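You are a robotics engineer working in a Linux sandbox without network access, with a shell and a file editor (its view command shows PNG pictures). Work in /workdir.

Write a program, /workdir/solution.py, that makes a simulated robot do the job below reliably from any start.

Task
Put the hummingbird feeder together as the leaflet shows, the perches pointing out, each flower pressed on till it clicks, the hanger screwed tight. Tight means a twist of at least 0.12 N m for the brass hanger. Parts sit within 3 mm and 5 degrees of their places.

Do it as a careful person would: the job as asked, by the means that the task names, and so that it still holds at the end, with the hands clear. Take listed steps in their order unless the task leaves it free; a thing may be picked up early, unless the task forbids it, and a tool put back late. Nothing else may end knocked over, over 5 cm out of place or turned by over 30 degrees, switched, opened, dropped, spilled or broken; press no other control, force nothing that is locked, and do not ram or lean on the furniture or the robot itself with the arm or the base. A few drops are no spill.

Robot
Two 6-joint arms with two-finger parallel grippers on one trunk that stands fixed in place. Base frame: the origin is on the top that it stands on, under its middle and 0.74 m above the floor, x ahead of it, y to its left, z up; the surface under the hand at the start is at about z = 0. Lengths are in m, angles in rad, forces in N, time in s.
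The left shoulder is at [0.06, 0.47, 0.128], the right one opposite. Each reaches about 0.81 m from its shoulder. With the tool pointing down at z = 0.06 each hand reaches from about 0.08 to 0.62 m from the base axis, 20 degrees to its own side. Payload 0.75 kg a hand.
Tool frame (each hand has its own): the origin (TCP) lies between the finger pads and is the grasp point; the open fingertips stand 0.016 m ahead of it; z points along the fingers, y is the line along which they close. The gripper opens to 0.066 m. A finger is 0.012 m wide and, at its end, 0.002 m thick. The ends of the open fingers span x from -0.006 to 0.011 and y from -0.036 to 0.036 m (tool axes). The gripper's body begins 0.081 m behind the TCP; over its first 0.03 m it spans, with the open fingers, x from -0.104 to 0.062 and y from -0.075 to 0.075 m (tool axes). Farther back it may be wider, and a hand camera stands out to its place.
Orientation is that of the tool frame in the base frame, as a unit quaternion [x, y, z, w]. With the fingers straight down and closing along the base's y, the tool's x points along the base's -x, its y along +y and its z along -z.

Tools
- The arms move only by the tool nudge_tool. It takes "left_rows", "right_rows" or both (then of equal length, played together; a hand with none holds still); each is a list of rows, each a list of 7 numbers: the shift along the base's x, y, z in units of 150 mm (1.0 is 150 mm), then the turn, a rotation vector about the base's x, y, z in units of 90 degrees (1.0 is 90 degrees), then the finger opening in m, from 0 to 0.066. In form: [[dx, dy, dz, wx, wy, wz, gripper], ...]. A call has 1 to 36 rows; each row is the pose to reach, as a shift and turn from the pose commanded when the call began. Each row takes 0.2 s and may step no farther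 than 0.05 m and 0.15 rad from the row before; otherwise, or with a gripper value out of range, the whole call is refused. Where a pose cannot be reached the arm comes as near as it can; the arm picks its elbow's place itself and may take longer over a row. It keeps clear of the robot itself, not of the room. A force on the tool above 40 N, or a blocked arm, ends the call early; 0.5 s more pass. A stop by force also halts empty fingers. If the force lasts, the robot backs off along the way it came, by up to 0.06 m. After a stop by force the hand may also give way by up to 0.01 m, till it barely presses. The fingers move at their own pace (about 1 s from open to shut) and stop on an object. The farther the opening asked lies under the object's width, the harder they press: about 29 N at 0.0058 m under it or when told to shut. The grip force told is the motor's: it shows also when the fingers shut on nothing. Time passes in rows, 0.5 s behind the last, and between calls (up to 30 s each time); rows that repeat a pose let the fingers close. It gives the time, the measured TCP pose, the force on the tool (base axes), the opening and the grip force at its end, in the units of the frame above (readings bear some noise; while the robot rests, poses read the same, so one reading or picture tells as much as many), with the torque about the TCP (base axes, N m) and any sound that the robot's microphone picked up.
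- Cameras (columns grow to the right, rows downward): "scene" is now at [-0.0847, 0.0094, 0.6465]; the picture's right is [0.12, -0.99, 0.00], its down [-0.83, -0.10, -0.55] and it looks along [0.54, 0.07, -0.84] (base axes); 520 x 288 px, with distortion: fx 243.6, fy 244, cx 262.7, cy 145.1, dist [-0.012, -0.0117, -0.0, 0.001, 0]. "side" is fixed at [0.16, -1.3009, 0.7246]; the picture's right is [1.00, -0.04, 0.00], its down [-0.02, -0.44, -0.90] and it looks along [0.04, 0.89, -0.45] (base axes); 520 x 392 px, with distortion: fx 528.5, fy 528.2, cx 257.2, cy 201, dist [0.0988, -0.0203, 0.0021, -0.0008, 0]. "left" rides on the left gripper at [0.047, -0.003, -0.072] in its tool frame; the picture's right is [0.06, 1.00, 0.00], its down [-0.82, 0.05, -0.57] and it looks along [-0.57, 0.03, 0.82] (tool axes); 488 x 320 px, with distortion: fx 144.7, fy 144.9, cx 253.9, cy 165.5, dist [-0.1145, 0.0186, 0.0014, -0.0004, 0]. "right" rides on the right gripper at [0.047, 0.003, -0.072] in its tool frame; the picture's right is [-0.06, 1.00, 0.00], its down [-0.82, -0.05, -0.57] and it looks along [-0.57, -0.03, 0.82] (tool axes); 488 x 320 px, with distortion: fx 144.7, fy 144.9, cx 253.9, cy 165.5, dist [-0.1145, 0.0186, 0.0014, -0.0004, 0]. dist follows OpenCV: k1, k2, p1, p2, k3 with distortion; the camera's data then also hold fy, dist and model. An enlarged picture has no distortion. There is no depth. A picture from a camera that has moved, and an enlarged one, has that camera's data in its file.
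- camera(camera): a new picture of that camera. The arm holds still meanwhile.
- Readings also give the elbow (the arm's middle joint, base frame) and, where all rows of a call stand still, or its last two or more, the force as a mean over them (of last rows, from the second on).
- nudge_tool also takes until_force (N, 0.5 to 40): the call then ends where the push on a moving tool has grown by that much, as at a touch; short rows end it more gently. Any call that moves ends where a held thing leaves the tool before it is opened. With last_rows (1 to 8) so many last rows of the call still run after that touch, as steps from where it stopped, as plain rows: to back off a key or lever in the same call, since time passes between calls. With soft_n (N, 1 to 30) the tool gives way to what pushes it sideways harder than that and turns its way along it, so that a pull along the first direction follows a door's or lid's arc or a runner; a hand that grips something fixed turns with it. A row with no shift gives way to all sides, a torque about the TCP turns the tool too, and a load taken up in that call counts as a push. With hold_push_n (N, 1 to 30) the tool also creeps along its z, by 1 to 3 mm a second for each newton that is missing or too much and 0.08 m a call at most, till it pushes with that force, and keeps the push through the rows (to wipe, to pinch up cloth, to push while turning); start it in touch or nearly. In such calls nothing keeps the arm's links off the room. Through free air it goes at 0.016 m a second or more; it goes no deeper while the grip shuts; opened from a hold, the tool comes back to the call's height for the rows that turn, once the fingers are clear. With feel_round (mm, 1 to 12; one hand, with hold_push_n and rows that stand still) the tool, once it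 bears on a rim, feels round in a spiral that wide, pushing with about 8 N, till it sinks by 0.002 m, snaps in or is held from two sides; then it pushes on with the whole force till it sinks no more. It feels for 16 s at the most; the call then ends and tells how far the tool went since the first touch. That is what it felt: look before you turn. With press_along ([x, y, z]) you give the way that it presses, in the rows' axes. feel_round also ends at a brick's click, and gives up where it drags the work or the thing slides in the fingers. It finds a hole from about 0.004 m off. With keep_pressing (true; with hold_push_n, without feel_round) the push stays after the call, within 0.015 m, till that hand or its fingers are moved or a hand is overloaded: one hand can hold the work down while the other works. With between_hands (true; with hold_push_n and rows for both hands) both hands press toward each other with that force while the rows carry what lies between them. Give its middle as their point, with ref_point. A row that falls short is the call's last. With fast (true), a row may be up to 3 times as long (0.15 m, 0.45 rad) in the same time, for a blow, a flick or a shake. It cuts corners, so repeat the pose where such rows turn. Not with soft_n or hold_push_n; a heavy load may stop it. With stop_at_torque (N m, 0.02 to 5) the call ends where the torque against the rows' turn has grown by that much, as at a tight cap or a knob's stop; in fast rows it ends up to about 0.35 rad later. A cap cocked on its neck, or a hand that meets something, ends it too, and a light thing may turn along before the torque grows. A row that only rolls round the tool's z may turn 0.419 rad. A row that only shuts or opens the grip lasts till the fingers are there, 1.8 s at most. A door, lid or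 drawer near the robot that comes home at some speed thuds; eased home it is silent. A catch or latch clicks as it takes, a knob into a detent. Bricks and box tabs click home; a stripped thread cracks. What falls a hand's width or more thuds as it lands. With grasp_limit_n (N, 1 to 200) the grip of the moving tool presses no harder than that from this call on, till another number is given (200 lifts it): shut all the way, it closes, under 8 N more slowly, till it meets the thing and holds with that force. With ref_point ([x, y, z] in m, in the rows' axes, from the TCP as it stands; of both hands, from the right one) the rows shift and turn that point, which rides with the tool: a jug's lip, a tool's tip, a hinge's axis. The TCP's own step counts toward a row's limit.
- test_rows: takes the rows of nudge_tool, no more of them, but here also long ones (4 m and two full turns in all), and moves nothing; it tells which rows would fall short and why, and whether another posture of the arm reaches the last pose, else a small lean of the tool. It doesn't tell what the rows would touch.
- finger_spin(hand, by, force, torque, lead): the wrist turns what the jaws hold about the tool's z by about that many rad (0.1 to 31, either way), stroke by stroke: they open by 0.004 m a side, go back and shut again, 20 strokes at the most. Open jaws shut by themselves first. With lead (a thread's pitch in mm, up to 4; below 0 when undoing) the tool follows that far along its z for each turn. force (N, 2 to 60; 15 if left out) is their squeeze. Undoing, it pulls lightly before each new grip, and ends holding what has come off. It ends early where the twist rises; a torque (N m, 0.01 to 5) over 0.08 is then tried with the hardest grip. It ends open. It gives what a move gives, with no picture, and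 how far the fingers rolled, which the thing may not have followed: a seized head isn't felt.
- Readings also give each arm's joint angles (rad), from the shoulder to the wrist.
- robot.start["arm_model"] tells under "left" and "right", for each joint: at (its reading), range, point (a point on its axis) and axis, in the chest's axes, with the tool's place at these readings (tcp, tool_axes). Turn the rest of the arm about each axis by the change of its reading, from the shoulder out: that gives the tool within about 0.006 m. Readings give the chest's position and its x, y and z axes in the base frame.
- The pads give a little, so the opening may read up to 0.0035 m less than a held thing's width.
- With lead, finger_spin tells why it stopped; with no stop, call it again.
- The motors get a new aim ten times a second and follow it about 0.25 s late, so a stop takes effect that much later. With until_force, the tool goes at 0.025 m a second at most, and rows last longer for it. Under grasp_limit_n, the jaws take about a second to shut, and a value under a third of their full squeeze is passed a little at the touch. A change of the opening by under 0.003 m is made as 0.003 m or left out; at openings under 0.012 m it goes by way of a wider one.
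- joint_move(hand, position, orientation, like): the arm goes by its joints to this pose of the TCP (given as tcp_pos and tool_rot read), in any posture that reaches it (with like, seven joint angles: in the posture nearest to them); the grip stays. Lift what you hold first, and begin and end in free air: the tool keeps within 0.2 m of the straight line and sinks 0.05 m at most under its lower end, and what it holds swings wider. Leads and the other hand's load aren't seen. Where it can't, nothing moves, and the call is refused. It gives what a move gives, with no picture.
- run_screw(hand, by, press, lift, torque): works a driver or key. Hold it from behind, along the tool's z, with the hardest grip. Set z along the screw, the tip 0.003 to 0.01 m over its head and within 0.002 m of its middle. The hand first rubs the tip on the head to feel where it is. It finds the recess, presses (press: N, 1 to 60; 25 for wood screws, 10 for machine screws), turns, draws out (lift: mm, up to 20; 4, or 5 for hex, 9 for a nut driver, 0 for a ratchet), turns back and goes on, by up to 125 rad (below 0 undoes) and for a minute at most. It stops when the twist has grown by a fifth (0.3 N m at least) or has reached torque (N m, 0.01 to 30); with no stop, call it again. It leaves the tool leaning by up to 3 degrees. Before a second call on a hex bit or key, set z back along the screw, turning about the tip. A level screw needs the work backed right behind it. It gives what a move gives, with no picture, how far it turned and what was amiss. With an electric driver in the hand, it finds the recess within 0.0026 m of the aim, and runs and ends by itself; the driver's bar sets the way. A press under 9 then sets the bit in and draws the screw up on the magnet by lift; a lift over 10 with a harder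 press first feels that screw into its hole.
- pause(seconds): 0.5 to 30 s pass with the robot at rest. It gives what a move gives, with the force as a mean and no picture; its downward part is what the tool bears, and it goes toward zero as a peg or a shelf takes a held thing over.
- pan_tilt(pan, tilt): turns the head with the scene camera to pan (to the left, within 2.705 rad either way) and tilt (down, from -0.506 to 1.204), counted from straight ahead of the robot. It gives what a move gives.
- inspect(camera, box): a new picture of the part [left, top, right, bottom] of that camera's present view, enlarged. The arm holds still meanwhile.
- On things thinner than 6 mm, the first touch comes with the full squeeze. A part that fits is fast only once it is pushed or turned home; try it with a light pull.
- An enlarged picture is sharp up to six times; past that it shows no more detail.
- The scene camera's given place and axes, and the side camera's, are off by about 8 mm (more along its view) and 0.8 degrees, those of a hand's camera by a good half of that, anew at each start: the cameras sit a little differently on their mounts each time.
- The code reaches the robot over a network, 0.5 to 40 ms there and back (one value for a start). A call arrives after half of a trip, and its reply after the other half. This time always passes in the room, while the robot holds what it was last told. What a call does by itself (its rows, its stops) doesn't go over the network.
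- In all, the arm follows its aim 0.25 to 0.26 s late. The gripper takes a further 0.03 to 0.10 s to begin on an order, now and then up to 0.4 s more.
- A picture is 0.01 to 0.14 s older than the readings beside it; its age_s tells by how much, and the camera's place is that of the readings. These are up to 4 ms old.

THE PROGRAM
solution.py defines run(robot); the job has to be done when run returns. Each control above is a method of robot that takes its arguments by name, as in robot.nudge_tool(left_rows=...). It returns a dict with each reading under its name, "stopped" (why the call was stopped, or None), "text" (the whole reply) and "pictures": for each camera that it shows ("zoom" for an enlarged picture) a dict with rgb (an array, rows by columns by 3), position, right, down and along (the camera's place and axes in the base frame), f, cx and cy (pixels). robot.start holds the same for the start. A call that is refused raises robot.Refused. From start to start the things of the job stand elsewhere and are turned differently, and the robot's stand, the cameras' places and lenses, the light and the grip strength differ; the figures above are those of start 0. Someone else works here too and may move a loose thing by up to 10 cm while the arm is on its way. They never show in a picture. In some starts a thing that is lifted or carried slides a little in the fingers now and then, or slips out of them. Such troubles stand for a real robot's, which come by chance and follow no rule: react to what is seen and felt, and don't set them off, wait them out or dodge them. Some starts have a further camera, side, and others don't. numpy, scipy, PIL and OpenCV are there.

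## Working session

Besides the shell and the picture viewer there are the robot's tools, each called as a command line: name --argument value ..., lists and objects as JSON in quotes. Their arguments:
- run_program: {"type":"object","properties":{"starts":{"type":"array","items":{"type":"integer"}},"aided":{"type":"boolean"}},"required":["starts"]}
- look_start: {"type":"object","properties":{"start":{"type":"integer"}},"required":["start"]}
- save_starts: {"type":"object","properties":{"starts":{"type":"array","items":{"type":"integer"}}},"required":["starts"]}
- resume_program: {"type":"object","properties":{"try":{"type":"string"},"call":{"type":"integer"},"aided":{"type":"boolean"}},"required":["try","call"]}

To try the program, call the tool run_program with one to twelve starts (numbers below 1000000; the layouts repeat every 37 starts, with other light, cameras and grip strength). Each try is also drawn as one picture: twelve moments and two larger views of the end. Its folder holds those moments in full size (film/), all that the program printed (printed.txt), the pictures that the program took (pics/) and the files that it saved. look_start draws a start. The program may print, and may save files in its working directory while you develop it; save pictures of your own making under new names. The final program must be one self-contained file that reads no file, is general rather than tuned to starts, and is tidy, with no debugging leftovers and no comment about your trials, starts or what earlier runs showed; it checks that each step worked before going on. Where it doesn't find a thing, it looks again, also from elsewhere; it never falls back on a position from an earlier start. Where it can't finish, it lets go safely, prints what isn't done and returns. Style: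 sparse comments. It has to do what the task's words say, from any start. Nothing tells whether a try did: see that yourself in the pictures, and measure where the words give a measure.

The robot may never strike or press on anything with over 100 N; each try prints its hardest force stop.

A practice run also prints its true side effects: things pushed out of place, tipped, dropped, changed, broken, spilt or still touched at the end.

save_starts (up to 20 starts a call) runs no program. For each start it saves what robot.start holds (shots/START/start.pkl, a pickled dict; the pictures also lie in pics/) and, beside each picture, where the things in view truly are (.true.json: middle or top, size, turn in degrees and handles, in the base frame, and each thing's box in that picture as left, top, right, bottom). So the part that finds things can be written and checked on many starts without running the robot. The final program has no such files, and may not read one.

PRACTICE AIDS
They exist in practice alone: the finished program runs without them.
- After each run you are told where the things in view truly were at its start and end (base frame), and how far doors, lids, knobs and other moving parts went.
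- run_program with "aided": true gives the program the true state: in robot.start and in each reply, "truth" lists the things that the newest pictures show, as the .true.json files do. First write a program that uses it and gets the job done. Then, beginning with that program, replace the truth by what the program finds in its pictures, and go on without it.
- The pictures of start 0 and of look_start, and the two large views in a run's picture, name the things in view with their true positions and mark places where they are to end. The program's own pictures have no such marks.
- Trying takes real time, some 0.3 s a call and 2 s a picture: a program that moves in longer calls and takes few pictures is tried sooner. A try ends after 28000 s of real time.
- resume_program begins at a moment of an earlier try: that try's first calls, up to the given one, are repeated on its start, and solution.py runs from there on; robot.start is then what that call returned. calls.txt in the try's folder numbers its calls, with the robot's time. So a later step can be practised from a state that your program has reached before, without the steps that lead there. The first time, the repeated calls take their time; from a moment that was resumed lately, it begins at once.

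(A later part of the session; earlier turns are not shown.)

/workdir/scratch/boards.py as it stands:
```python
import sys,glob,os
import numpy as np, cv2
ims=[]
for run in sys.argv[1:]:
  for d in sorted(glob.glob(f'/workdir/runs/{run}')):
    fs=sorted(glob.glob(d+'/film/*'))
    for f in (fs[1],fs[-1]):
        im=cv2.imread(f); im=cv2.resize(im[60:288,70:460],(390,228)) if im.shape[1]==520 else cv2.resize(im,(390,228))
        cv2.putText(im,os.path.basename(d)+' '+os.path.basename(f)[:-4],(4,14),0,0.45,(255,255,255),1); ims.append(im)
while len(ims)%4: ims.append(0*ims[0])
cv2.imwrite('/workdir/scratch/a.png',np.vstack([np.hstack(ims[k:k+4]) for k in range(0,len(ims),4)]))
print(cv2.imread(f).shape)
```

run_program --starts '[111,149,187,226,265,303,342,380,418,456,494,532]'

```text
start 111: the program ran to its end; ended at 1390 s after 1109 calls; force stops 0; side effects: none; picture: runs/056_start111/film.png
truly, at the start (base frame, m): nectar basin middle [0.201, 0.066, 0.047], turned 49.0 degrees; feeder perch middle [0.188, 0.275, 0.018], turned -79.0 degrees; feeder perch middle [0.157, 0.366, 0.013], turned -83.0 degrees; feeder perch middle [0.268, 0.243, 0.018], turned 90.0 degrees; feeder perch middle [0.219, 0.363, 0.018], turned 8.0 degrees; basin gasket middle [0.391, 0.264, 0.015], turned -90.0 degrees; feeder cover middle [0.394, -0.262, 0.027], turned 5.0 degrees; bee guard middle [0.347, -0.094, 0.023], turned -14.0 degrees; bee guard middle [0.409, -0.082, 0.013], turned -71.0 degrees; bee guard middle [0.283, -0.195, 0.023], turned -50.0 degrees; bee guard middle [0.283, -0.297, 0.023], turned 88.0 degrees; ant moat middle [0.355, 0.382, 0.023], turned -90.0 degrees; feeder flower middle [0.157, -0.08, 0.011], turned 173.0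 degrees; feeder flower middle [0.135, -0.159, 0.011], turned -98.0 degrees; feeder flower middle [0.15, -0.263, 0.014], turned -83.0 degrees; feeder flower middle [0.184, -0.343, 0.014], turned 8.0 degrees
truly, at the end (base frame, m): nectar basin middle [0.244, 0.061, 0.047], turned 5.0 degrees; feeder perch middle [0.306, 0.135, 0.016], turned 50.0 degrees; feeder perch middle [0.318, -0.001, 0.016], turned -40.0 degrees; feeder perch middle [0.17, 0.123, 0.016], turned 141.0 degrees; feeder perch middle [0.182, -0.014, 0.016], turned -129.0 degrees; basin gasket middle [0.245, 0.061, 0.027], turned -86.0 degrees; feeder cover middle [0.245, 0.061, 0.043], turned 5.0 degrees; bee guard middle [0.279, 0.032, 0.042], turned -63.0 degrees; bee guard middle [0.273, 0.095, 0.042], turned -6.0 degrees; bee guard middle [0.209, 0.09, 0.042], turned 95.0 degrees; bee guard middle [0.214, 0.025, 0.042], turned -106.0 degrees; ant moat middle [0.245, 0.06, 0.073], turned -88.0 degrees; feeder flower middle [0.209, 0.09, 0.048], turned -162.0 degrees; feeder flower middle [0.274, 0.096, 0.048], turned -91.0 degrees; feeder flower middle [0.279, 0.031, 0.048], turned 173.0 degrees; feeder flower middle [0.214, 0.025, 0.048], turned -159.0 degrees
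Trying again: the left arm cannot reach [269. 248.  26.]
Done: the flowers clicked, the hanger is tight, the perches are within 3.1 degrees.

start 149: the program ran to its end; ended at 1875 s after 1423 calls; force stops 0; side effects: none; picture: runs/056_start149/film.png
truly, at the start (base frame, m): nectar basin middle [0.256, 0.094, 0.047], turned 124.0 degrees; feeder perch middle [0.16, 0.312, 0.017], turned -167.0 degrees; feeder perch middle [0.193, 0.383, 0.018], turned 90.0 degrees; feeder perch middle [0.268, 0.293, 0.018], turned 90.0 degrees; feeder perch middle [0.273, 0.449, 0.018], turned 161.0 degrees; basin gasket middle [0.391, 0.314, 0.015], turned -90.0 degrees; feeder cover middle [0.386, -0.254, 0.027], turned 172.0 degrees; bee guard middle [0.463, -0.132, 0.023], turned 164.0 degrees; bee guard middle [0.236, -0.107, 0.023], turned 102.0 degrees; bee guard middle [0.271, -0.137, 0.023], turned 82.0 degrees; bee guard middle [0.396, -0.023, 0.013], turned -23.0 degrees; ant moat middle [0.355, 0.432, 0.023], turned -90.0 degrees; feeder flower middle [0.096, -0.017, 0.011], turned 113.0 degrees; feeder flower middle [0.136, -0.059, 0.014], turned -108.0 degrees; feeder flower middle [0.248, -0.29, 0.014], turned 7.0 degrees; feeder flower middle [0.114, -0.248, 0.011], turned 178.0 degrees
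truly, at the end (base frame, m): nectar basin middle [0.235, 0.095, 0.047], turned 88.0 degrees; feeder perch middle [0.164, 0.029, 0.016], turned -136.0 degrees; feeder perch middle [0.3, 0.024, 0.016], turned -47.0 degrees; feeder perch middle [0.169, 0.166, 0.016], turned 133.0 degrees; feeder perch middle [0.305, 0.161, 0.016], turned 43.0 degrees; basin gasket middle [0.234, 0.095, 0.027], turned -107.0 degrees; feeder cover middle [0.235, 0.095, 0.043], turned 178.0 degrees; bee guard middle [0.268, 0.126, 0.042], turned 148.0 degrees; bee guard middle [0.266, 0.061, 0.042], turned -47.0 degrees; bee guard middle [0.203, 0.128, 0.042], turned 178.0 degrees; bee guard middle [0.201, 0.064, 0.042], turned -74.0 degrees; ant moat middle [0.235, 0.095, 0.073], turned -92.0 degrees; feeder flower middle [0.268, 0.127, 0.048], turned 42.0 degrees; feeder flower middle [0.203, 0.129, 0.048], turned -122.0 degrees; feeder flower middle [0.201, 0.064, 0.048], turned -107.0 degrees; feeder flower middle [0.266, 0.062, 0.048], turned -37.0 degrees
Trying again: the basin is not where it was
Trying again: the basin is not where it was
Trying again: the basin is not where it was
Trying again: the basin is not where it was
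Trying again: the basin is not where it was
Trying again: the basin is not where it was
Trying again: the basin is not where it was
Trying again: the basin is not where it was
Trying again: the basin is not where it was
Trying again: the basin is not where it was
Trying again: the basin is not where it was
Trying again: the basin is not where it was
Trying again: the basin is not where it was
Trying again: the basin is not where it was
Trying again: the basin is not where it was
Trying again: the basin is not where it was
Trying again: the basin is not where it was
Trying again: the basin is not where it was
Trying again: the basin is not where it was
Trying again: the basin is not where it was
Trying again: the basin is not where it was
Trying again: the basin is not where it was
Trying again: the basin is not where it was
Trying again: the basin is not where it was
Trying again: the basin is not where it was
Trying again: the left arm cannot reach [366. 343.  23.]
Done: the flowers clicked, the hanger is tight, the perches are within 3.4 degrees.

start 187: the program ran to its end; ended at 1317 s after 980 calls; force stops 0; side effects: none; picture: runs/056_start187/film.png
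truly, at the start (base frame, m): nectar basin middle [0.226, 0.091, 0.047], turned -85.0 degrees; feeder perch middle [0.156, 0.281, 0.016], turned 124.0 degrees; feeder perch middle [0.194, 0.43, 0.018], turned 69.0 degrees; feeder perch middle [0.28, 0.346, 0.018], turned -161.0 degrees; feeder perch middle [0.303, 0.433, 0.018], turned 6.0 degrees; basin gasket middle [0.391, 0.314, 0.015], turned -90.0 degrees; feeder cover middle [0.43, -0.236, 0.025], turned -154.0 degrees; bee guard middle [0.249, -0.084, 0.023], turned -169.0 degrees; bee guard middle [0.415, -0.026, 0.013], turned 110.0 degrees; bee guard middle [0.241, -0.041, 0.023], turned -75.0 degrees; bee guard middle [0.387, -0.107, 0.023], turned 125.0 degrees; ant moat middle [0.373, 0.452, 0.023], turned 34.0 degrees; feeder flower middle [0.108, -0.003, 0.011], turned 47.0 degrees; feeder flower middle [0.125, -0.097, 0.011], turned 4.0 degrees; feeder flower middle [0.138, -0.213, 0.011], turned -127.0 degrees; feeder flower middle [0.205, -0.256, 0.021], turned -146.0 degrees
truly, at the end (base frame, m): nectar basin middle [0.229, 0.097, 0.047], turned -92.0 degrees; feeder perch middle [0.162, 0.167, 0.016], turned 134.0 degrees; feeder perch middle [0.296, 0.027, 0.016], turned -47.0 degrees; feeder perch middle [0.159, 0.031, 0.016], turned -137.0 degrees; feeder perch middle [0.299, 0.164, 0.016], turned 43.0 degrees; basin gasket middle [0.229, 0.098, 0.027], turned 179.0 degrees; feeder cover middle [0.229, 0.098, 0.043], turned -1.0 degrees; bee guard middle [0.196, 0.066, 0.042], turned 31.0 degrees; bee guard middle [0.261, 0.064, 0.042], turned 108.0 degrees; bee guard middle [0.198, 0.131, 0.042], turned -53.0 degrees; bee guard middle [0.263, 0.129, 0.042], turned -2.0 degrees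; ant moat middle [0.23, 0.097, 0.073], turned 39.0 degrees; feeder flower middle [0.196, 0.066, 0.048], turned -148.0 degrees; feeder flower middle [0.261, 0.064, 0.048], turned -145.0 degrees; feeder flower middle [0.197, 0.131, 0.048], turned -76.0 degrees; feeder flower middle [0.262, 0.129, 0.048], turned 41.0 degrees
No bee guard sits well on the seat.
Done: the flowers clicked, the hanger is tight, the perches are within 1.1 degrees.

start 226: the program ran to its end; ended at 1333 s after 1092 calls; force stops 0; side effects: none; picture: runs/056_start226/film.png
truly, at the start (base frame, m): nectar basin middle [0.293, 0.032, 0.047], turned 55.0 degrees; feeder perch middle [0.154, 0.272, 0.013], turned -63.0 degrees; feeder perch middle [0.154, 0.353, 0.015], turned -33.0 degrees; feeder perch middle [0.261, 0.322, 0.018], turned 175.0 degrees; feeder perch middle [0.243, 0.175, 0.014], turned 126.0 degrees; basin gasket middle [0.391, 0.264, 0.015], turned -90.0 degrees; feeder cover middle [0.44, -0.27, 0.025], turned 15.0 degrees; bee guard middle [0.392, -0.148, 0.023], turned -11.0 degrees; bee guard middle [0.443, -0.082, 0.013], turned -151.0 degrees; bee guard middle [0.327, -0.259, 0.023], turned -6.0 degrees; bee guard middle [0.294, -0.113, 0.023], turned 123.0 degrees; ant moat middle [0.239, 0.397, 0.023], turned 89.0 degrees; feeder flower middle [0.131, -0.105, 0.011], turned -14.0 degrees; feeder flower middle [0.229, -0.168, 0.021], turned 115.0 degrees; feeder flower middle [0.117, -0.34, 0.011], turned -20.0 degrees; feeder flower middle [0.224, -0.264, 0.021], turned 8.0 degrees
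truly, at the end (base frame, m): nectar basin middle [0.205, 0.034, 0.047], turned 91.0 degrees; feeder perch middle [0.136, 0.101, 0.016], turned 138.0 degrees; feeder perch middle [0.275, -0.033, 0.016], turned -44.0 degrees; feeder perch middle [0.139, -0.035, 0.016], turned -134.0 degrees; feeder perch middle [0.273, 0.104, 0.016], turned 46.0 degrees; basin gasket middle [0.205, 0.035, 0.027], turned -152.0 degrees; feeder cover middle [0.206, 0.034, 0.043], turned 1.0 degrees; bee guard middle [0.237, 0.067, 0.042], turned -97.0 degrees; bee guard middle [0.174, 0.001, 0.042], turned -139.0 degrees; bee guard middle [0.172, 0.066, 0.042], turned 148.0 degrees; bee guard middle [0.239, 0.003, 0.042], turned 42.0 degrees; ant moat middle [0.206, 0.034, 0.073], turned 81.0 degrees; feeder flower middle [0.173, 0.001, 0.048], turned 67.0 degrees; feeder flower middle [0.239, 0.002, 0.048], turned 46.0 degrees; feeder flower middle [0.238, 0.067, 0.048], turned 142.0 degrees; feeder flower middle [0.172, 0.066, 0.048], turned 157.0 degrees
Trying again: the ant moat is not where it was
Done: the flowers clicked, the hanger is tight, the perches are within 2.2 degrees.

start 265: the program ran to its end; ended at 1274 s after 980 calls; force stops 0; side effects: none; picture: runs/056_start265/film.png
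truly, at the start (base frame, m): nectar basin middle [0.313, -0.025, 0.047], turned 149.0 degrees; feeder perch middle [0.199, 0.224, 0.018], turned -103.0 degrees; feeder perch middle [0.167, 0.324, 0.018], turned 168.0 degrees; feeder perch middle [0.241, 0.125, 0.013], turned 134.0 degrees; feeder perch middle [0.305, 0.343, 0.018], turned -159.0 degrees; basin gasket middle [0.391, 0.214, 0.015], turned -90.0 degrees; feeder cover middle [0.378, -0.318, 0.027], turned -17.0 degrees; bee guard middle [0.27, -0.193, 0.023], turned -104.0 degrees; bee guard middle [0.314, -0.186, 0.023], turned 58.0 degrees; bee guard middle [0.391, -0.184, 0.023], turned -112.0 degrees; bee guard middle [0.35, -0.199, 0.023], turned 23.0 degrees; ant moat middle [0.273, 0.209, 0.023], turned -64.0 degrees; feeder flower middle [0.2, -0.194, 0.021], turned 3.0 degrees; feeder flower middle [0.144, -0.174, 0.011], turned 139.0 degrees; feeder flower middle [0.106, -0.301, 0.011], turned -34.0 degrees; feeder flower middle [0.216, -0.351, 0.021], turned 158.0 degrees
truly, at the end (base frame, m): nectar basin middle [0.214, 0.01, 0.047], turned 172.0 degrees; feeder perch middle [0.137, -0.049, 0.016], turned -143.0 degrees; feeder perch middle [0.156, 0.086, 0.016], turned 128.0 degrees; feeder perch middle [0.273, -0.067, 0.016], turned -52.0 degrees; feeder perch middle [0.291, 0.068, 0.016], turned 38.0 degrees; basin gasket middle [0.215, 0.01, 0.027], turned -82.0 degrees; feeder cover middle [0.215, 0.01, 0.043], turned -8.0 degrees; bee guard middle [0.178, -0.018, 0.042], turned 19.0 degrees; bee guard middle [0.187, 0.046, 0.042], turned 125.0 degrees; bee guard middle [0.242, -0.026, 0.042], turned 180.0 degrees; bee guard middle [0.25, 0.037, 0.042], turned -38.0 degrees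; ant moat middle [0.215, 0.01, 0.073], turned -68.0 degrees; feeder flower middle [0.242, -0.027, 0.048], turned -109.0 degrees; feeder flower middle [0.178, -0.018, 0.048], turned -121.0 degrees; feeder flower middle [0.186, 0.046, 0.048], turned -29.0 degrees; feeder flower middle [0.251, 0.038, 0.048], turned 94.0 degrees
Trying again: the right arm was stopped: stopped in row 4 (right hand): the held thing left the tool; the commanded pose is now the measured one
Done: the flowers clicked, the hanger is tight, the perches are within 1.6 degrees.

start 303: the program ran to its end; ended at 1252 s after 1018 calls; force stops 0; side effects: none; picture: runs/056_start303/film.png
truly, at the start (base frame, m): nectar basin middle [0.215, 0.097, 0.047], turned 46.0 degrees; feeder perch middle [0.165, 0.279, 0.018], turned 128.0 degrees; feeder perch middle [0.222, 0.444, 0.018], turned 83.0 degrees; feeder perch middle [0.174, 0.359, 0.018], turned -173.0 degrees; feeder perch middle [0.248, 0.361, 0.018], turned 116.0 degrees; basin gasket middle [0.391, 0.314, 0.015], turned -90.0 degrees; feeder cover middle [0.38, -0.15, 0.027], turned -90.0 degrees; bee guard middle [0.353, -0.031, 0.013], turned -116.0 degrees; bee guard middle [0.421, -0.013, 0.013], turned 119.0 degrees; bee guard middle [0.393, -0.247, 0.023], turned 81.0 degrees; bee guard middle [0.265, -0.225, 0.024], turned -90.0 degrees; ant moat middle [0.355, 0.432, 0.023], turned -90.0 degrees; feeder flower middle [0.134, -0.092, 0.014], turned 112.0 degrees; feeder flower middle [0.096, -0.095, 0.011], turned 1.0 degrees; feeder flower middle [0.14, -0.264, 0.011], turned -107.0 degrees; feeder flower middle [0.226, -0.285, 0.011], turned 37.0 degrees
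truly, at the end (base frame, m): nectar basin middle [0.233, 0.091, 0.047], turned 6.0 degrees; feeder perch middle [0.294, 0.167, 0.016], turned 51.0 degrees; feeder perch middle [0.173, 0.016, 0.016], turned -128.0 degrees; feeder perch middle [0.308, 0.031, 0.016], turned -39.0 degrees; feeder perch middle [0.158, 0.152, 0.016], turned 142.0 degrees; basin gasket middle [0.233, 0.091, 0.027], turned 159.0 degrees; feeder cover middle [0.234, 0.092, 0.043], turned -84.0 degrees; bee guard middle [0.269, 0.063, 0.042], turned 166.0 degrees; bee guard middle [0.205, 0.056, 0.042], turned 123.0 degrees; bee guard middle [0.198, 0.12, 0.042], turned 117.0 degrees; bee guard middle [0.262, 0.127, 0.042], turned 150.0 degrees; ant moat middle [0.234, 0.091, 0.073], turned -83.0 degrees; feeder flower middle [0.198, 0.121, 0.048], turned 87.0 degrees; feeder flower middle [0.204, 0.056, 0.048], turned -18.0 degrees; feeder flower middle [0.262, 0.127, 0.048], turned -60.0 degrees; feeder flower middle [0.269, 0.062, 0.048], turned 24.0 degrees
Done: the flowers clicked, the hanger is tight, the perches are within 3.3 degrees.

start 342: the program ran to its end; ended at 1400 s after 1076 calls; force stops 0; side effects: none; picture: runs/056_start342/film.png
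truly, at the start (base frame, m): nectar basin middle [0.349, 0.12, 0.047], turned -139.0 degrees; feeder perch middle [0.193, 0.293, 0.018], turned 90.0 degrees; feeder perch middle [0.191, 0.406, 0.018], turned 170.0 degrees; feeder perch middle [0.267, 0.296, 0.018], turned -81.0 degrees; feeder perch middle [0.468, 0.436, 0.017], turned -55.0 degrees; basin gasket middle [0.391, 0.314, 0.015], turned -90.0 degrees; feeder cover middle [0.38, -0.15, 0.027], turned -90.0 degrees; bee guard middle [0.311, -0.255, 0.023], turned -162.0 degrees; bee guard middle [0.261, -0.091, 0.023], turned 39.0 degrees; bee guard middle [0.4, -0.052, 0.023], turned 142.0 degrees; bee guard middle [0.265, -0.225, 0.024], turned -90.0 degrees; ant moat middle [0.355, 0.432, 0.023], turned -90.0 degrees; feeder flower middle [0.122, -0.084, 0.011], turned -18.0 degrees; feeder flower middle [0.197, 0.05, 0.011], turned 38.0 degrees; feeder flower middle [0.144, -0.261, 0.011], turned 33.0 degrees; feeder flower middle [0.223, -0.143, 0.021], turned -33.0 degrees
truly, at the end (base frame, m): nectar basin middle [0.294, 0.109, 0.047], turned -172.0 degrees; feeder perch middle [0.237, 0.031, 0.016], turned -127.0 degrees; feeder perch middle [0.352, 0.187, 0.016], turned 53.0 degrees; feeder perch middle [0.372, 0.051, 0.016], turned -37.0 degrees; feeder perch middle [0.217, 0.166, 0.016], turned 144.0 degrees; basin gasket middle [0.294, 0.109, 0.027], turned 174.0 degrees; feeder cover middle [0.295, 0.108, 0.043], turned -82.0 degrees; bee guard middle [0.322, 0.145, 0.042], turned -28.0 degrees; bee guard middle [0.258, 0.136, 0.042], turned -146.0 degrees; bee guard middle [0.268, 0.072, 0.042], turned 131.0 degrees; bee guard middle [0.331, 0.081, 0.042], turned 105.0 degrees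; ant moat middle [0.295, 0.109, 0.073], turned -94.0 degrees; feeder flower middle [0.331, 0.081, 0.048], turned 16.0 degrees; feeder flower middle [0.322, 0.146, 0.048], turned 147.0 degrees; feeder flower middle [0.258, 0.136, 0.048], turned 147.0 degrees; feeder flower middle [0.267, 0.072, 0.048], turned 104.0 degrees
Trying again: the perch is not where it was
No cover sits well on the seat.
Trying again: the fingers did not get the bee guard
Done: the flowers clicked, the hanger is tight, the perches are within 1.9 degrees.

start 380: the program ran to its end; ended at 1317 s after 977 calls; force stops 0; side effects: none; picture: runs/056_start380/film.png
truly, at the start (base frame, m): nectar basin middle [0.279, 0.02, 0.047], turned -95.0 degrees; feeder perch middle [0.176, 0.26, 0.018], turned 142.0 degrees; feeder perch middle [0.193, 0.333, 0.018], turned 90.0 degrees; feeder perch middle [0.25, 0.278, 0.018], turned 88.0 degrees; feeder perch middle [0.259, 0.367, 0.018], turned -108.0 degrees; basin gasket middle [0.391, 0.264, 0.015], turned -90.0 degrees; feeder cover middle [0.374, -0.206, 0.027], turned -89.0 degrees; bee guard middle [0.381, -0.105, 0.023], turned -81.0 degrees; bee guard middle [0.423, -0.076, 0.013], turned 17.0 degrees; bee guard middle [0.318, -0.303, 0.023], turned 14.0 degrees; bee guard middle [0.345, -0.081, 0.007], turned 1.0 degrees; ant moat middle [0.355, 0.382, 0.023], turned -90.0 degrees; feeder flower middle [0.138, -0.179, 0.014], turned 147.0 degrees; feeder flower middle [0.15, -0.024, 0.011], turned -14.0 degrees; feeder flower middle [0.116, -0.271, 0.011], turned 38.0 degrees; feeder flower middle [0.212, -0.243, 0.021], turned -79.0 degrees
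truly, at the end (base frame, m): nectar basin middle [0.278, 0.054, 0.047], turned -84.0 degrees; feeder perch middle [0.339, 0.129, 0.016], turned 51.0 degrees; feeder perch middle [0.353, -0.007, 0.016], turned -39.0 degrees; feeder perch middle [0.203, 0.116, 0.016], turned 141.0 degrees; feeder perch middle [0.217, -0.021, 0.016], turned -129.0 degrees; basin gasket middle [0.278, 0.055, 0.027], turned -56.0 degrees; feeder cover middle [0.279, 0.055, 0.043], turned -84.0 degrees; bee guard middle [0.249, 0.019, 0.042], turned 166.0 degrees; bee guard middle [0.313, 0.026, 0.042], turned 12.0 degrees; bee guard middle [0.243, 0.084, 0.042], turned -173.0 degrees; bee guard middle [0.307, 0.09, 0.042], turned 40.0 degrees; ant moat middle [0.278, 0.054, 0.073], turned -97.0 degrees; feeder flower middle [0.249, 0.019, 0.048], turned 68.0 degrees; feeder flower middle [0.314, 0.025, 0.048], turned -167.0 degrees; feeder flower middle [0.307, 0.09, 0.048], turned -170.0 degrees; feeder flower middle [0.243, 0.084, 0.048], turned 60.0 degrees
Trying again: the perch is not where it was
Done: the flowers clicked, the hanger is tight, the perches are within 1.4 degrees.

start 418: the program ran to its end; ended at 5696 s after 3867 calls; force stops 0; side effects: none; picture: runs/056_start418/film.png
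truly, at the start (base frame, m): nectar basin middle [0.312, 0.002, 0.047], turned 175.0 degrees; feeder perch middle [0.171, 0.189, 0.018], turned -151.0 degrees; feeder perch middle [0.21, 0.354, 0.018], turned 12.0 degrees; feeder perch middle [0.268, 0.193, 0.018], turned 90.0 degrees; feeder perch middle [0.228, 0.275, 0.018], turned 179.0 degrees; basin gasket middle [0.391, 0.214, 0.015], turned -90.0 degrees; feeder cover middle [0.38, -0.25, 0.027], turned -90.0 degrees; bee guard middle [0.24, -0.161, 0.023], turned 110.0 degrees; bee guard middle [0.257, -0.127, 0.013], turned 134.0 degrees; bee guard middle [0.307, -0.35, 0.023], turned 72.0 degrees; bee guard middle [0.336, -0.108, 0.013], turned 146.0 degrees; ant moat middle [0.283, 0.354, 0.023], turned -84.0 degrees; feeder flower middle [0.125, -0.186, 0.011], turned 160.0 degrees; feeder flower middle [0.101, -0.122, 0.011], turned -71.0 degrees; feeder flower middle [0.173, -0.273, 0.021], turned -104.0 degrees; feeder flower middle [0.105, -0.26, 0.011], turned 92.0 degrees
truly, at the end (base frame, m): nectar basin middle [0.203, 0.001, 0.047], turned 176.0 degrees; feeder perch middle [0.266, -0.072, 0.016], turned -49.0 degrees; feeder perch middle [0.14, 0.074, 0.016], turned 131.0 degrees; feeder perch middle [0.131, -0.062, 0.016], turned -139.0 degrees; feeder perch middle [0.276, 0.065, 0.016], turned 41.0 degrees; basin gasket middle [0.203, 0.001, 0.027], turned -80.0 degrees; feeder cover middle [0.204, 0.001, 0.044], turned -94.0 degrees; bee guard middle [0.169, -0.028, 0.042], turned -114.0 degrees; bee guard middle [0.234, -0.033, 0.042], turned 20.0 degrees; bee guard middle [0.238, 0.031, 0.042], turned 80.0 degrees; bee guard middle [0.245, -0.537, 0.047], turned 79.0 degrees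; ant moat middle [0.283, 0.354, 0.023], turned -84.0 degrees; feeder flower middle [0.125, -0.186, 0.011], turned 160.0 degrees; feeder flower middle [0.101, -0.122, 0.011], turned -71.0 degrees; feeder flower middle [0.173, -0.273, 0.021], turned -104.0 degrees; feeder flower middle [0.105, -0.26, 0.011], turned 92.0 degrees
Trying again: there is no place to put the bee guard down
Trying again: no bee guard is in sight
Trying again: no bee guard is in sight
Trying again: no bee guard is in sight
Trying again: no bee guard is in sight
Trying again: no bee guard is in sight
Trying again: no bee guard is in sight
Trying again: no bee guard is in sight
Trying again: no bee guard is in sight
Trying again: no bee guard is in sight
Trying again: no bee guard is in sight
Trying again: no bee guard is in sight
Trying again: no bee guard is in sight
Trying again: no bee guard is in sight
Trying again: no bee guard is in sight
Trying again: no bee guard is in sight
Trying again: no bee guard is in sight
Trying again: no bee guard is in sight
Trying again: no bee guard is in sight
Trying again: no bee guard is in sight
Trying again: no bee guard is in sight
Trying again: no bee guard is in sight
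Trying again: no bee guard is in sight
Trying again: no bee guard is in sight
Trying again: no bee guard is in sight
Trying again: no bee guard is in sight
Trying again: no bee guard is in sight
Trying again: no bee guard is in sight
Trying again: no bee guard is in sight
Trying again: no bee guard is in sight
Trying again: no bee guard is in sight
Trying again: no bee guard is in sight
Trying again: no bee guard is in sight
Trying again: no bee guard is in sight
Trying again: no bee guard is in sight
Trying again: no bee guard is in sight
Trying again: no bee guard is in sight
Trying again: no bee guard is in sight
Trying again: no bee guard is in sight
Trying again: no bee guard is in sight
Trying again: no bee guard is in sight
Giving up: too many attempts have failed
Not done: 1 bee guard, 4 flower, 1 ant moat, 1 hanger, the perches' levelling

start 456: the program ran to its end; ended at 1313 s after 960 calls; force stops 0; side effects: none; picture: runs/056_start456/film.png
truly, at the start (base frame, m): nectar basin middle [0.299, -0.011, 0.047], turned -79.0 degrees; feeder perch middle [0.267, 0.2, 0.018], turned -172.0 degrees; feeder perch middle [0.176, 0.195, 0.018], turned -47.0 degrees; feeder perch middle [0.258, 0.127, 0.014], turned -67.0 degrees; feeder perch middle [0.193, 0.292, 0.018], turned -147.0 degrees; basin gasket middle [0.391, 0.214, 0.015], turned -90.0 degrees; feeder cover middle [0.38, -0.25, 0.027], turned -90.0 degrees; bee guard middle [0.284, -0.326, 0.023], turned 89.0 degrees; bee guard middle [0.401, -0.151, 0.023], turned 73.0 degrees; bee guard middle [0.283, -0.244, 0.023], turned 156.0 degrees; bee guard middle [0.363, -0.132, 0.013], turned -48.0 degrees; ant moat middle [0.341, 0.34, 0.023], turned 80.0 degrees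; feeder flower middle [0.129, -0.149, 0.011], turned 52.0 degrees; feeder flower middle [0.132, -0.209, 0.011], turned -14.0 degrees; feeder flower middle [0.141, -0.337, 0.011], turned -5.0 degrees; feeder flower middle [0.231, -0.296, 0.021], turned 21.0 degrees
truly, at the end (base frame, m): nectar basin middle [0.235, 0.006, 0.047], turned -93.0 degrees; feeder perch middle [0.307, 0.07, 0.016], turned 41.0 degrees; feeder perch middle [0.171, 0.078, 0.016], turned 132.0 degrees; feeder perch middle [0.299, -0.066, 0.016], turned -48.0 degrees; feeder perch middle [0.162, -0.058, 0.016], turned -139.0 degrees; basin gasket middle [0.234, 0.007, 0.027], turned 161.0 degrees; feeder cover middle [0.235, 0.007, 0.043], turned -93.0 degrees; bee guard middle [0.265, -0.028, 0.042], turned 6.0 degrees; bee guard middle [0.2, -0.024, 0.042], turned -132.0 degrees; bee guard middle [0.269, 0.036, 0.042], turned 152.0 degrees; bee guard middle [0.205, 0.04, 0.042], turned -154.0 degrees; ant moat middle [0.235, 0.007, 0.073], turned 75.0 degrees; feeder flower middle [0.265, -0.028, 0.048], turned -30.0 degrees; feeder flower middle [0.204, 0.04, 0.048], turned 50.0 degrees; feeder flower middle [0.269, 0.037, 0.048], turned -73.0 degrees; feeder flower middle [0.2, -0.025, 0.048], turned 164.0 degrees
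Done: the flowers clicked, the hanger is tight, the perches are within 1.2 degrees.

start 494: the program ran to its end; ended at 1479 s after 1142 calls; force stops 0; side effects: none; picture: runs/056_start494/film.png
truly, at the start (base frame, m): nectar basin middle [0.314, 0.118, 0.047], turned 156.0 degrees; feeder perch middle [0.193, 0.293, 0.018], turned 90.0 degrees; feeder perch middle [0.204, 0.437, 0.018], turned 4.0 degrees; feeder perch middle [0.264, 0.311, 0.018], turned 81.0 degrees; feeder perch middle [0.268, 0.383, 0.018], turned 90.0 degrees; basin gasket middle [0.391, 0.314, 0.015], turned -90.0 degrees; feeder cover middle [0.38, -0.15, 0.027], turned -90.0 degrees; bee guard middle [0.276, -0.051, 0.023], turned 67.0 degrees; bee guard middle [0.4, -0.034, 0.013], turned -83.0 degrees; bee guard middle [0.476, -0.134, 0.013], turned 111.0 degrees; bee guard middle [0.263, -0.243, 0.023], turned -123.0 degrees; ant moat middle [0.273, 0.452, 0.023], turned -72.0 degrees; feeder flower middle [0.145, 0.01, 0.011], turned 89.0 degrees; feeder flower middle [0.223, -0.021, 0.011], turned 134.0 degrees; feeder flower middle [0.119, -0.136, 0.011], turned 115.0 degrees; feeder flower middle [0.114, -0.22, 0.011], turned 81.0 degrees
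truly, at the end (base frame, m): nectar basin middle [0.331, 0.114, 0.047], turned -166.0 degrees; feeder perch middle [0.38, 0.197, 0.016], turned 59.0 degrees; feeder perch middle [0.248, 0.164, 0.016], turned 150.0 degrees; feeder perch middle [0.282, 0.031, 0.016], turned -120.0 degrees; feeder perch middle [0.414, 0.065, 0.016], turned -31.0 degrees; basin gasket middle [0.33, 0.114, 0.027], turned 179.0 degrees; feeder cover middle [0.331, 0.114, 0.043], turned -76.0 degrees; bee guard middle [0.354, 0.154, 0.042], turned -158.0 degrees; bee guard middle [0.37, 0.091, 0.042], turned -31.0 degrees; bee guard middle [0.308, 0.075, 0.042], turned 166.0 degrees; bee guard middle [0.291, 0.137, 0.042], turned 15.0 degrees; ant moat middle [0.331, 0.114, 0.073], turned -67.0 degrees; feeder flower middle [0.307, 0.075, 0.048], turned -98.0 degrees; feeder flower middle [0.291, 0.138, 0.048], turned 59.0 degrees; feeder flower middle [0.37, 0.091, 0.048], turned 119.0 degrees; feeder flower middle [0.354, 0.154, 0.048], turned 26.0 degrees
No cover sits well on the seat.
No bee guard sits well on the seat.
Done: the flowers clicked, the hanger is tight, the perches are within 2.6 degrees.

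start 532: the program ran to its end; ended at 1295 s after 993 calls; force stops 0; side effects: none; picture: runs/056_start532/film.png
truly, at the start (base frame, m): nectar basin middle [0.21, 0.025, 0.047], turned 159.0 degrees; feeder perch middle [0.16, 0.181, 0.017], turned 49.0 degrees; feeder perch middle [0.166, 0.324, 0.018], turned -165.0 degrees; feeder perch middle [0.268, 0.193, 0.018], turned 90.0 degrees; feeder perch middle [0.268, 0.283, 0.018], turned 90.0 degrees; basin gasket middle [0.391, 0.214, 0.015], turned -90.0 degrees; feeder cover middle [0.43, -0.304, 0.026], turned 91.0 degrees; bee guard middle [0.301, -0.349, 0.023], turned -176.0 degrees; bee guard middle [0.242, -0.181, 0.023], turned -65.0 degrees; bee guard middle [0.374, -0.144, 0.023], turned -137.0 degrees; bee guard middle [0.431, -0.141, 0.023], turned -102.0 degrees; ant moat middle [0.375, 0.352, 0.023], turned 16.0 degrees; feeder flower middle [0.228, -0.124, 0.011], turned -125.0 degrees; feeder flower middle [0.153, -0.137, 0.011], turned 28.0 degrees; feeder flower middle [0.099, -0.26, 0.011], turned 81.0 degrees; feeder flower middle [0.138, -0.352, 0.011], turned 41.0 degrees
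truly, at the end (base frame, m): nectar basin middle [0.199, 0.028, 0.047], turned 177.0 degrees; feeder perch middle [0.271, 0.092, 0.016], turned 42.0 degrees; feeder perch middle [0.263, -0.045, 0.016], turned -48.0 degrees; feeder perch middle [0.135, 0.1, 0.016], turned 132.0 degrees; feeder perch middle [0.127, -0.037, 0.016], turned -138.0 degrees; basin gasket middle [0.2, 0.028, 0.027], turned 177.0 degrees; feeder cover middle [0.199, 0.027, 0.043], turned 87.0 degrees; bee guard middle [0.169, 0.061, 0.042], turned -63.0 degrees; bee guard middle [0.233, 0.058, 0.042], turned 175.0 degrees; bee guard middle [0.229, -0.006, 0.042], turned 160.0 degrees; bee guard middle [0.165, -0.003, 0.042], turned 59.0 degrees; ant moat middle [0.2, 0.028, 0.073], turned 7.0 degrees; feeder flower middle [0.23, -0.007, 0.048], turned 114.0 degrees; feeder flower middle [0.165, -0.003, 0.048], turned 89.0 degrees; feeder flower middle [0.168, 0.062, 0.048], turned 118.0 degrees; feeder flower middle [0.233, 0.058, 0.048], turned -147.0 degrees
Trying again: the bee guard is not where it was
Done: the flowers clicked, the hanger is tight, the perches are within 2.0 degrees.
```

```bash
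cd /workdir; python3 scratch/boards.py '056*'; cp scratch/a.png scratch/b.png; head -c 600 runs/056_start418/calls.txt; grep -n "" runs/056_start418/printed.txt | head -5; ls runs/056_start418 runs/056_start418/film
```

```text
(400, 640, 3)
1 0.8 s joint_move
2 1.5 s joint_move
3 3.4 s nudge_tool
4 5.6 s nudge_tool
5 6.7 s pan_tilt
6 6.7 s camera
7 6.7 s inspect
8 6.7 s inspect
9 6.7 s inspect
10 6.7 s inspect
11 6.9 s inspect
12 10.8 s nudge_tool
13 10.8 s inspect
14 12.6 s nudge_tool
15 12.6 s inspect
16 16.2 s nudge_tool
17 16.2 s inspect
18 18.7 s nudge_tool
19 18.7 s inspect
20 21.1 s nudge_tool
21 21.1 s inspect
22 24.2 s nudge_tool
23 24.2 s inspect
24 27.4 s nudge_tool
25 27.4 s inspect
26 29.2 s nudge_tool
27 30.1 s nudge_tool
28 31.1 s nudge_tool
29 32.0 s nudge_tool
30 32.9 s nudge_tool
31 34.0 s nudge_tool
32 38.2 s n1:Trying again: there is no place to put the bee guard down
2:Trying again: no bee guard is in sight
3:Trying again: no bee guard is in sight
4:Trying again: no bee guard is in sight
5:Trying again: no bee guard is in sight
runs/056_start418:
calls.txt
film
film.png
pics
printed.txt
solution.py

runs/056_start418/film:
00_0s.png
01_89s.png
02_243s.png
03_584s.png
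04_897s.png
05_1366s.png
06_2071s.png
07_2551s.png
08_3136s.png
09_3862s.png
10_4748s.png
11_5696s.png
```

View /workdir/scratch/b.png

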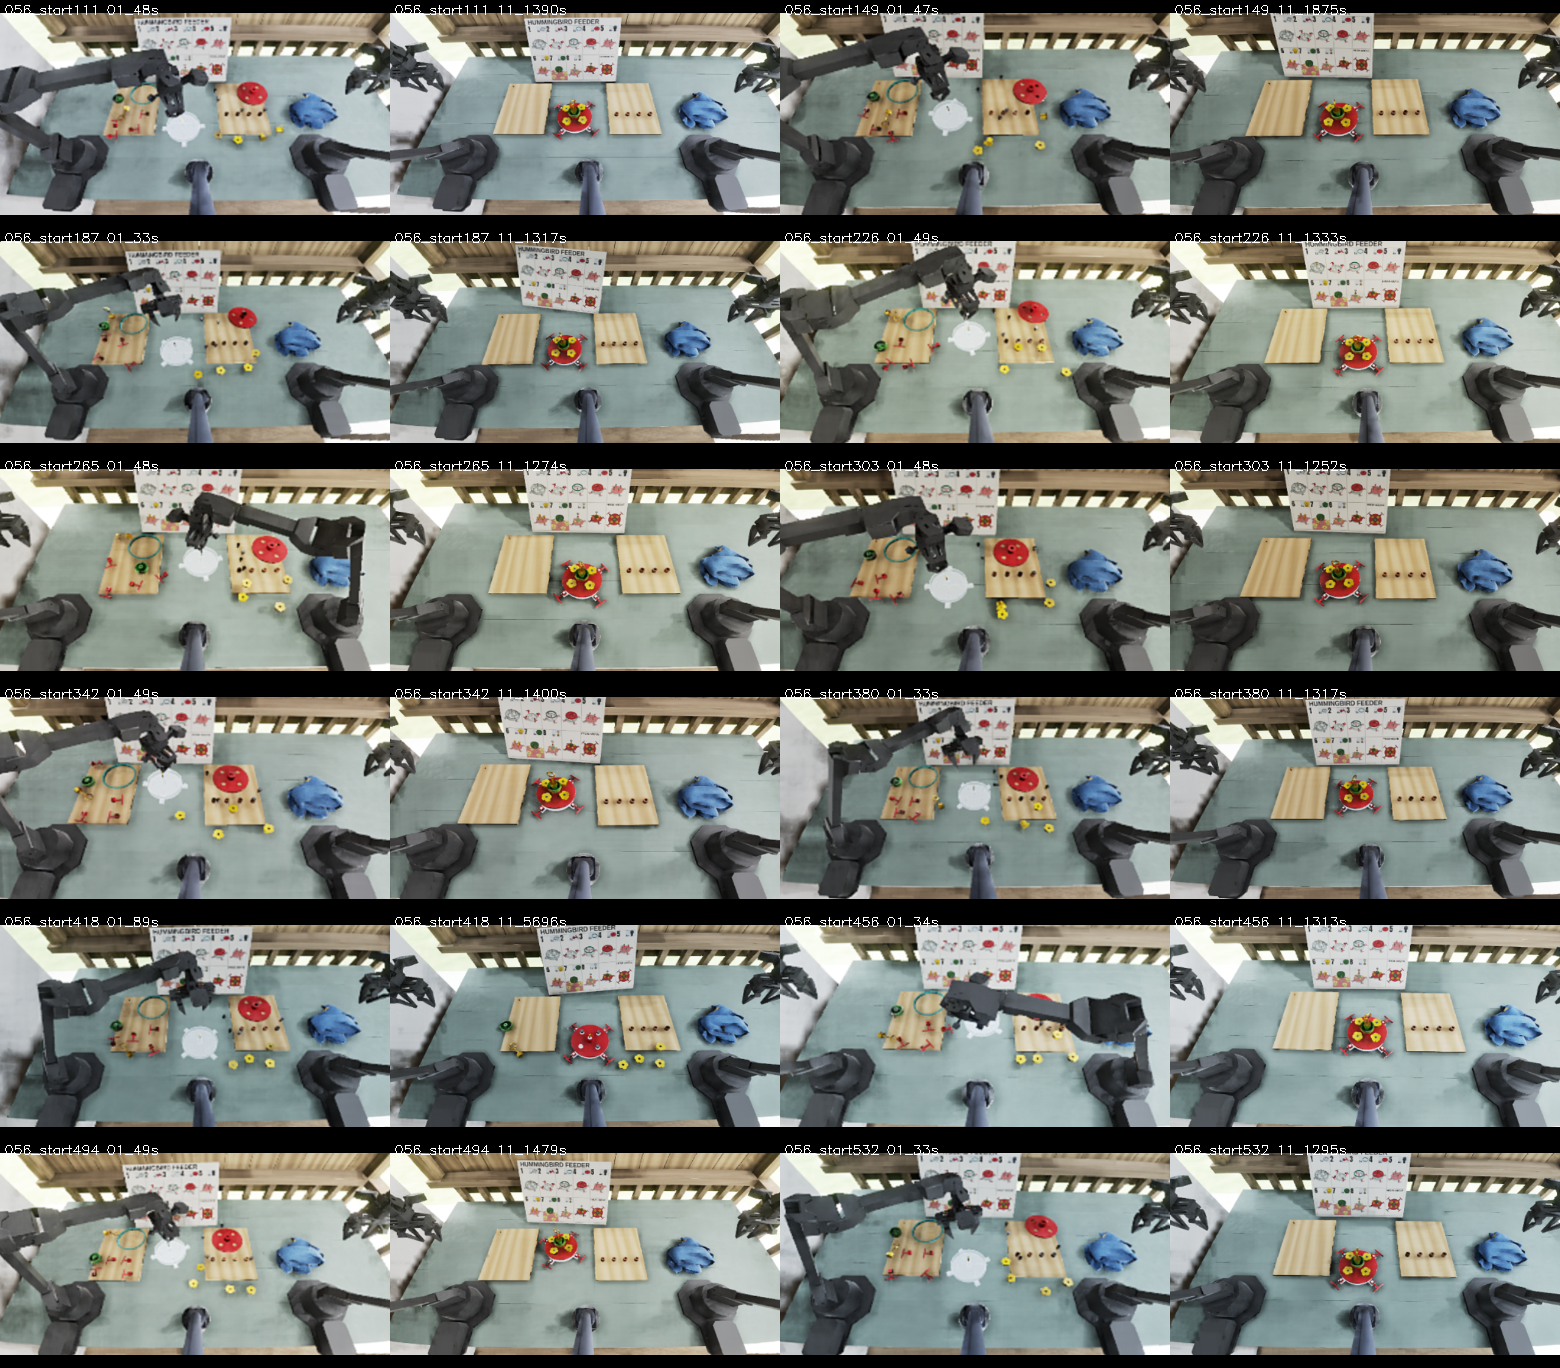

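```bash
cd /workdir; sed -n 284,415p src/j_job.py
```

```text
                self.rake(arm, Surroundings(pic, kind, fit.W), T)
                raise Trouble(f"the fingers do not get round the {kind.name}")
            arm.send([arm.q])
        arm.grip(squeeze)
        if abs(arm.gap - grasp.hold.width + 1) > 3.5:
            raise Trouble(f"the fingers did not get the {kind.name}")
        return fit.W, grasp

    def rake(self, arm, around, T):
        """One finger stands on an edge beside a lying part: draw the part away from there with it."""
        cost, side = min((around.cost(T @ pose(Y * side * 12), arm.opening + 3), side) for side in (-1, 1))
        if arm.lowest(T) < around.table + 9 and cost + 1 < around.cost(T @ pose(Y * side * -4), arm.opening + 3):
            arm.move(raised(arm.tool, -2.5) @ pose(Y * side * 19), step=3, free=False)

    def pick(self, arm, grasp, W):
        self.fumbles.append((grasp.hold, grasp.tool(W)))
        W, grasp = self.clasp(arm, grasp, W, grasp.kind.squeeze)
        slid = apply(inv(arm.tool) @ W, grasp.point) - grasp.hold.pads
        grasp.H = pose(slid * [1, 0, 1]) @ grasp.H
        arm.load = grasp
        arm.move(raised(arm.tool, 26), step=9, free=False)
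        self.fumbles.pop()

    def unhand(self, arm, opening):
        """Stop pressing first, or the hand would drop as it opens."""
        arm.send([arm.q])
        arm.opening, arm.load = min(66, opening), None
        arm.send([arm.q] * (2 + int((opening - arm.gap) / 12)))

    def release(self, arm, back=38, spread=10):
        self.unhand(arm, arm.gap + spread)
        arm.move(arm.within_reach(backed(arm.tool, back)), step=13, free=False)

    def touch_down(self, arm, T):
        """Lower the load till the table bears it, and let go."""
        arm.move(raised(T, 8), step=15)
        for height in range(2, -14, -3):
            arm.move(raised(T, height), free=False, step=3)
            if -arm.miss(T)[2] - height > 3:
                break
        W = arm.tool @ arm.load.H
        self.release(arm)
        return W

    def standing(self, arm, grasp, upright=True):
        return set_down_pose(arm, self.top, grasp, free_spot(arm, self.top, self.basin), self.solid(), upright)

    def lying(self, arm, grasp):
        return self.standing(arm, grasp, False)

    def put_aside(self, arm, aims):
        kind = arm.load.kind
        T = next((T for T in (aim(arm, arm.load) for aim in aims) if T is not None), None)
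        if T is None:
            raise Trouble(f"there is no place to put the {kind.name} down")
        arm.travel(raised(T, 30), self.tall())
        self.leads.insert(0, flat(apply(self.touch_down(arm, T), kind.mark)) + 15 * Z)
        self.asides += 1
        if self.asides > 2:
            self.site, self.asides, self.troubles = None, 0, self.troubles + 1

    def goal_for(self, arm, grasp, slack=9):
        return placement(arm, grasp, self.basin, self.free_seats(grasp.kind), self.solid(), slack)

    def vantage(self, arm, T):
        """A pose near T from which the camera sees the seat and the feeder past the load."""
        kind, hover, back = arm.load.kind, raised(T, arm.load.kind.clear), -heading(camera_side(T))
        mouth, best = apply(T @ arm.load.H, Z * (kind.entry + 2)), (-1, hover)
        for shift in [back * d for d in (0, 25, 50, 90, 140)] + [np.cross(back, Z) * d for d in (110, -110, 190, -190)]:
            V = pose(shift) @ hover
            if arm.room(V, self.tall()) > 8 and np.isfinite(arm.strain(V)):
                pic = arm.view(copy.copy(arm.lens), V).behind((kind.model, V @ arm.load.H))
                seen = min(Outline(pic, self.feeder(), self.basin).share, 0.45) + 0.3 * pic.clear(mouth[None])[0]
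                if seen - norm(shift) / 900 > best[0] and arm.admits(V):
                    best = (seen - norm(shift) / 900, V)
        return best[1]

    def lower(self, arm, T, gate, feel):
        """Whether the load goes down past a height over T at which it may catch."""
        def caught():
            return -arm.miss(T)[2] > gate - 3

        arm.move(raised(T, gate + 3.5), step=12)
        arm.settle(raised(T, gate + 3.5), 0.5)
        arm.move(raised(T, gate - 2.5), step=2, free=False)
        arm.move(raised(T, gate - 6), step=2, free=False)
        if caught() and arm.force[2] < 6:
            arm.move(raised(T, gate - 9), step=2, free=False)
        if caught() and feel:
            arm.feel()
        # If it is all the way down, it has only dragged the feeder aside.
        return not caught() and norm(flat(arm.miss(T))) < (10 if -arm.miss(T)[2] < 4.5 else 5.5)

    def seat(self, arm, T):
        """Push the load home. From here on it is never lifted unseen, for it may have snapped fast."""
        kind, arm.load = arm.load.kind, None
        if kind is GASKET:
            # Drawn against the near wall, its far side drops in and the outer finger gets past the rim.
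            out = unit(flat(T[:3, 3] - self.basin[:3, 3]))
            for by, height in ((4.5, 4), (4.5, -0.5), (2, -1)):
                arm.move(pose(out * by + Z * height) @ T, step=2, free=False)
            return
        for height in (*np.arange(1, -arm.miss(T)[2] - 2, 6)[::-1], -3):
            arm.move(raised(T, height), step=3, free=False)
            if -arm.miss(T)[2] > height + 7:
                break
        for force in (8, 13):
            if -arm.miss(T)[2] > 2:
                arm.press(force)

    def press_flower(self, arm, goal):
        """Bear on the flower's top with the fingertips till it snaps."""
        top, snaps = apply(self.basin @ goal, 22 * Z), arm.snaps
        poses = (downward(top, bearing(top - self.basin[:3, 3]) + yaw * DEG) @ pose(-TIPS) for yaw in (0, 180, 30, -30))
        T = min((arm.within_reach(raised(T, 30), top) for T in poses), key=lambda T: angle(T[:3, 2], -Z) + arm.strain(T) / 4)
        T = pose(top - apply(T, TIPS)) @ T
        arm.opening = 16
        arm.travel(raised(T, 25), self.tall())
        arm.move(raised(T, 6), step=10)
        arm.settle(raised(T, 6), 1.0, 3)
        arm.move(raised(T, -3), step=3, free=False)
        for force in (8, 14, 19, 23, 27, 30):
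            if arm.snaps == snaps and arm.force[2] < 36:
                arm.press(force)
        self.release(arm)
        return arm.snaps > snaps

    def tighten(self, arm, goal):
        """Turn the hanger by its ring till it is tight. The fingertips bear on its knob, which holds the feeder still."""
        def above(height, roll):
            p = apply(self.basin, goal[:3, 3] * Z + height * Z) + TIPS[2] * Z
            q = arm.joints_for(downward(p, bearing(arm.shoulder - p)))
```

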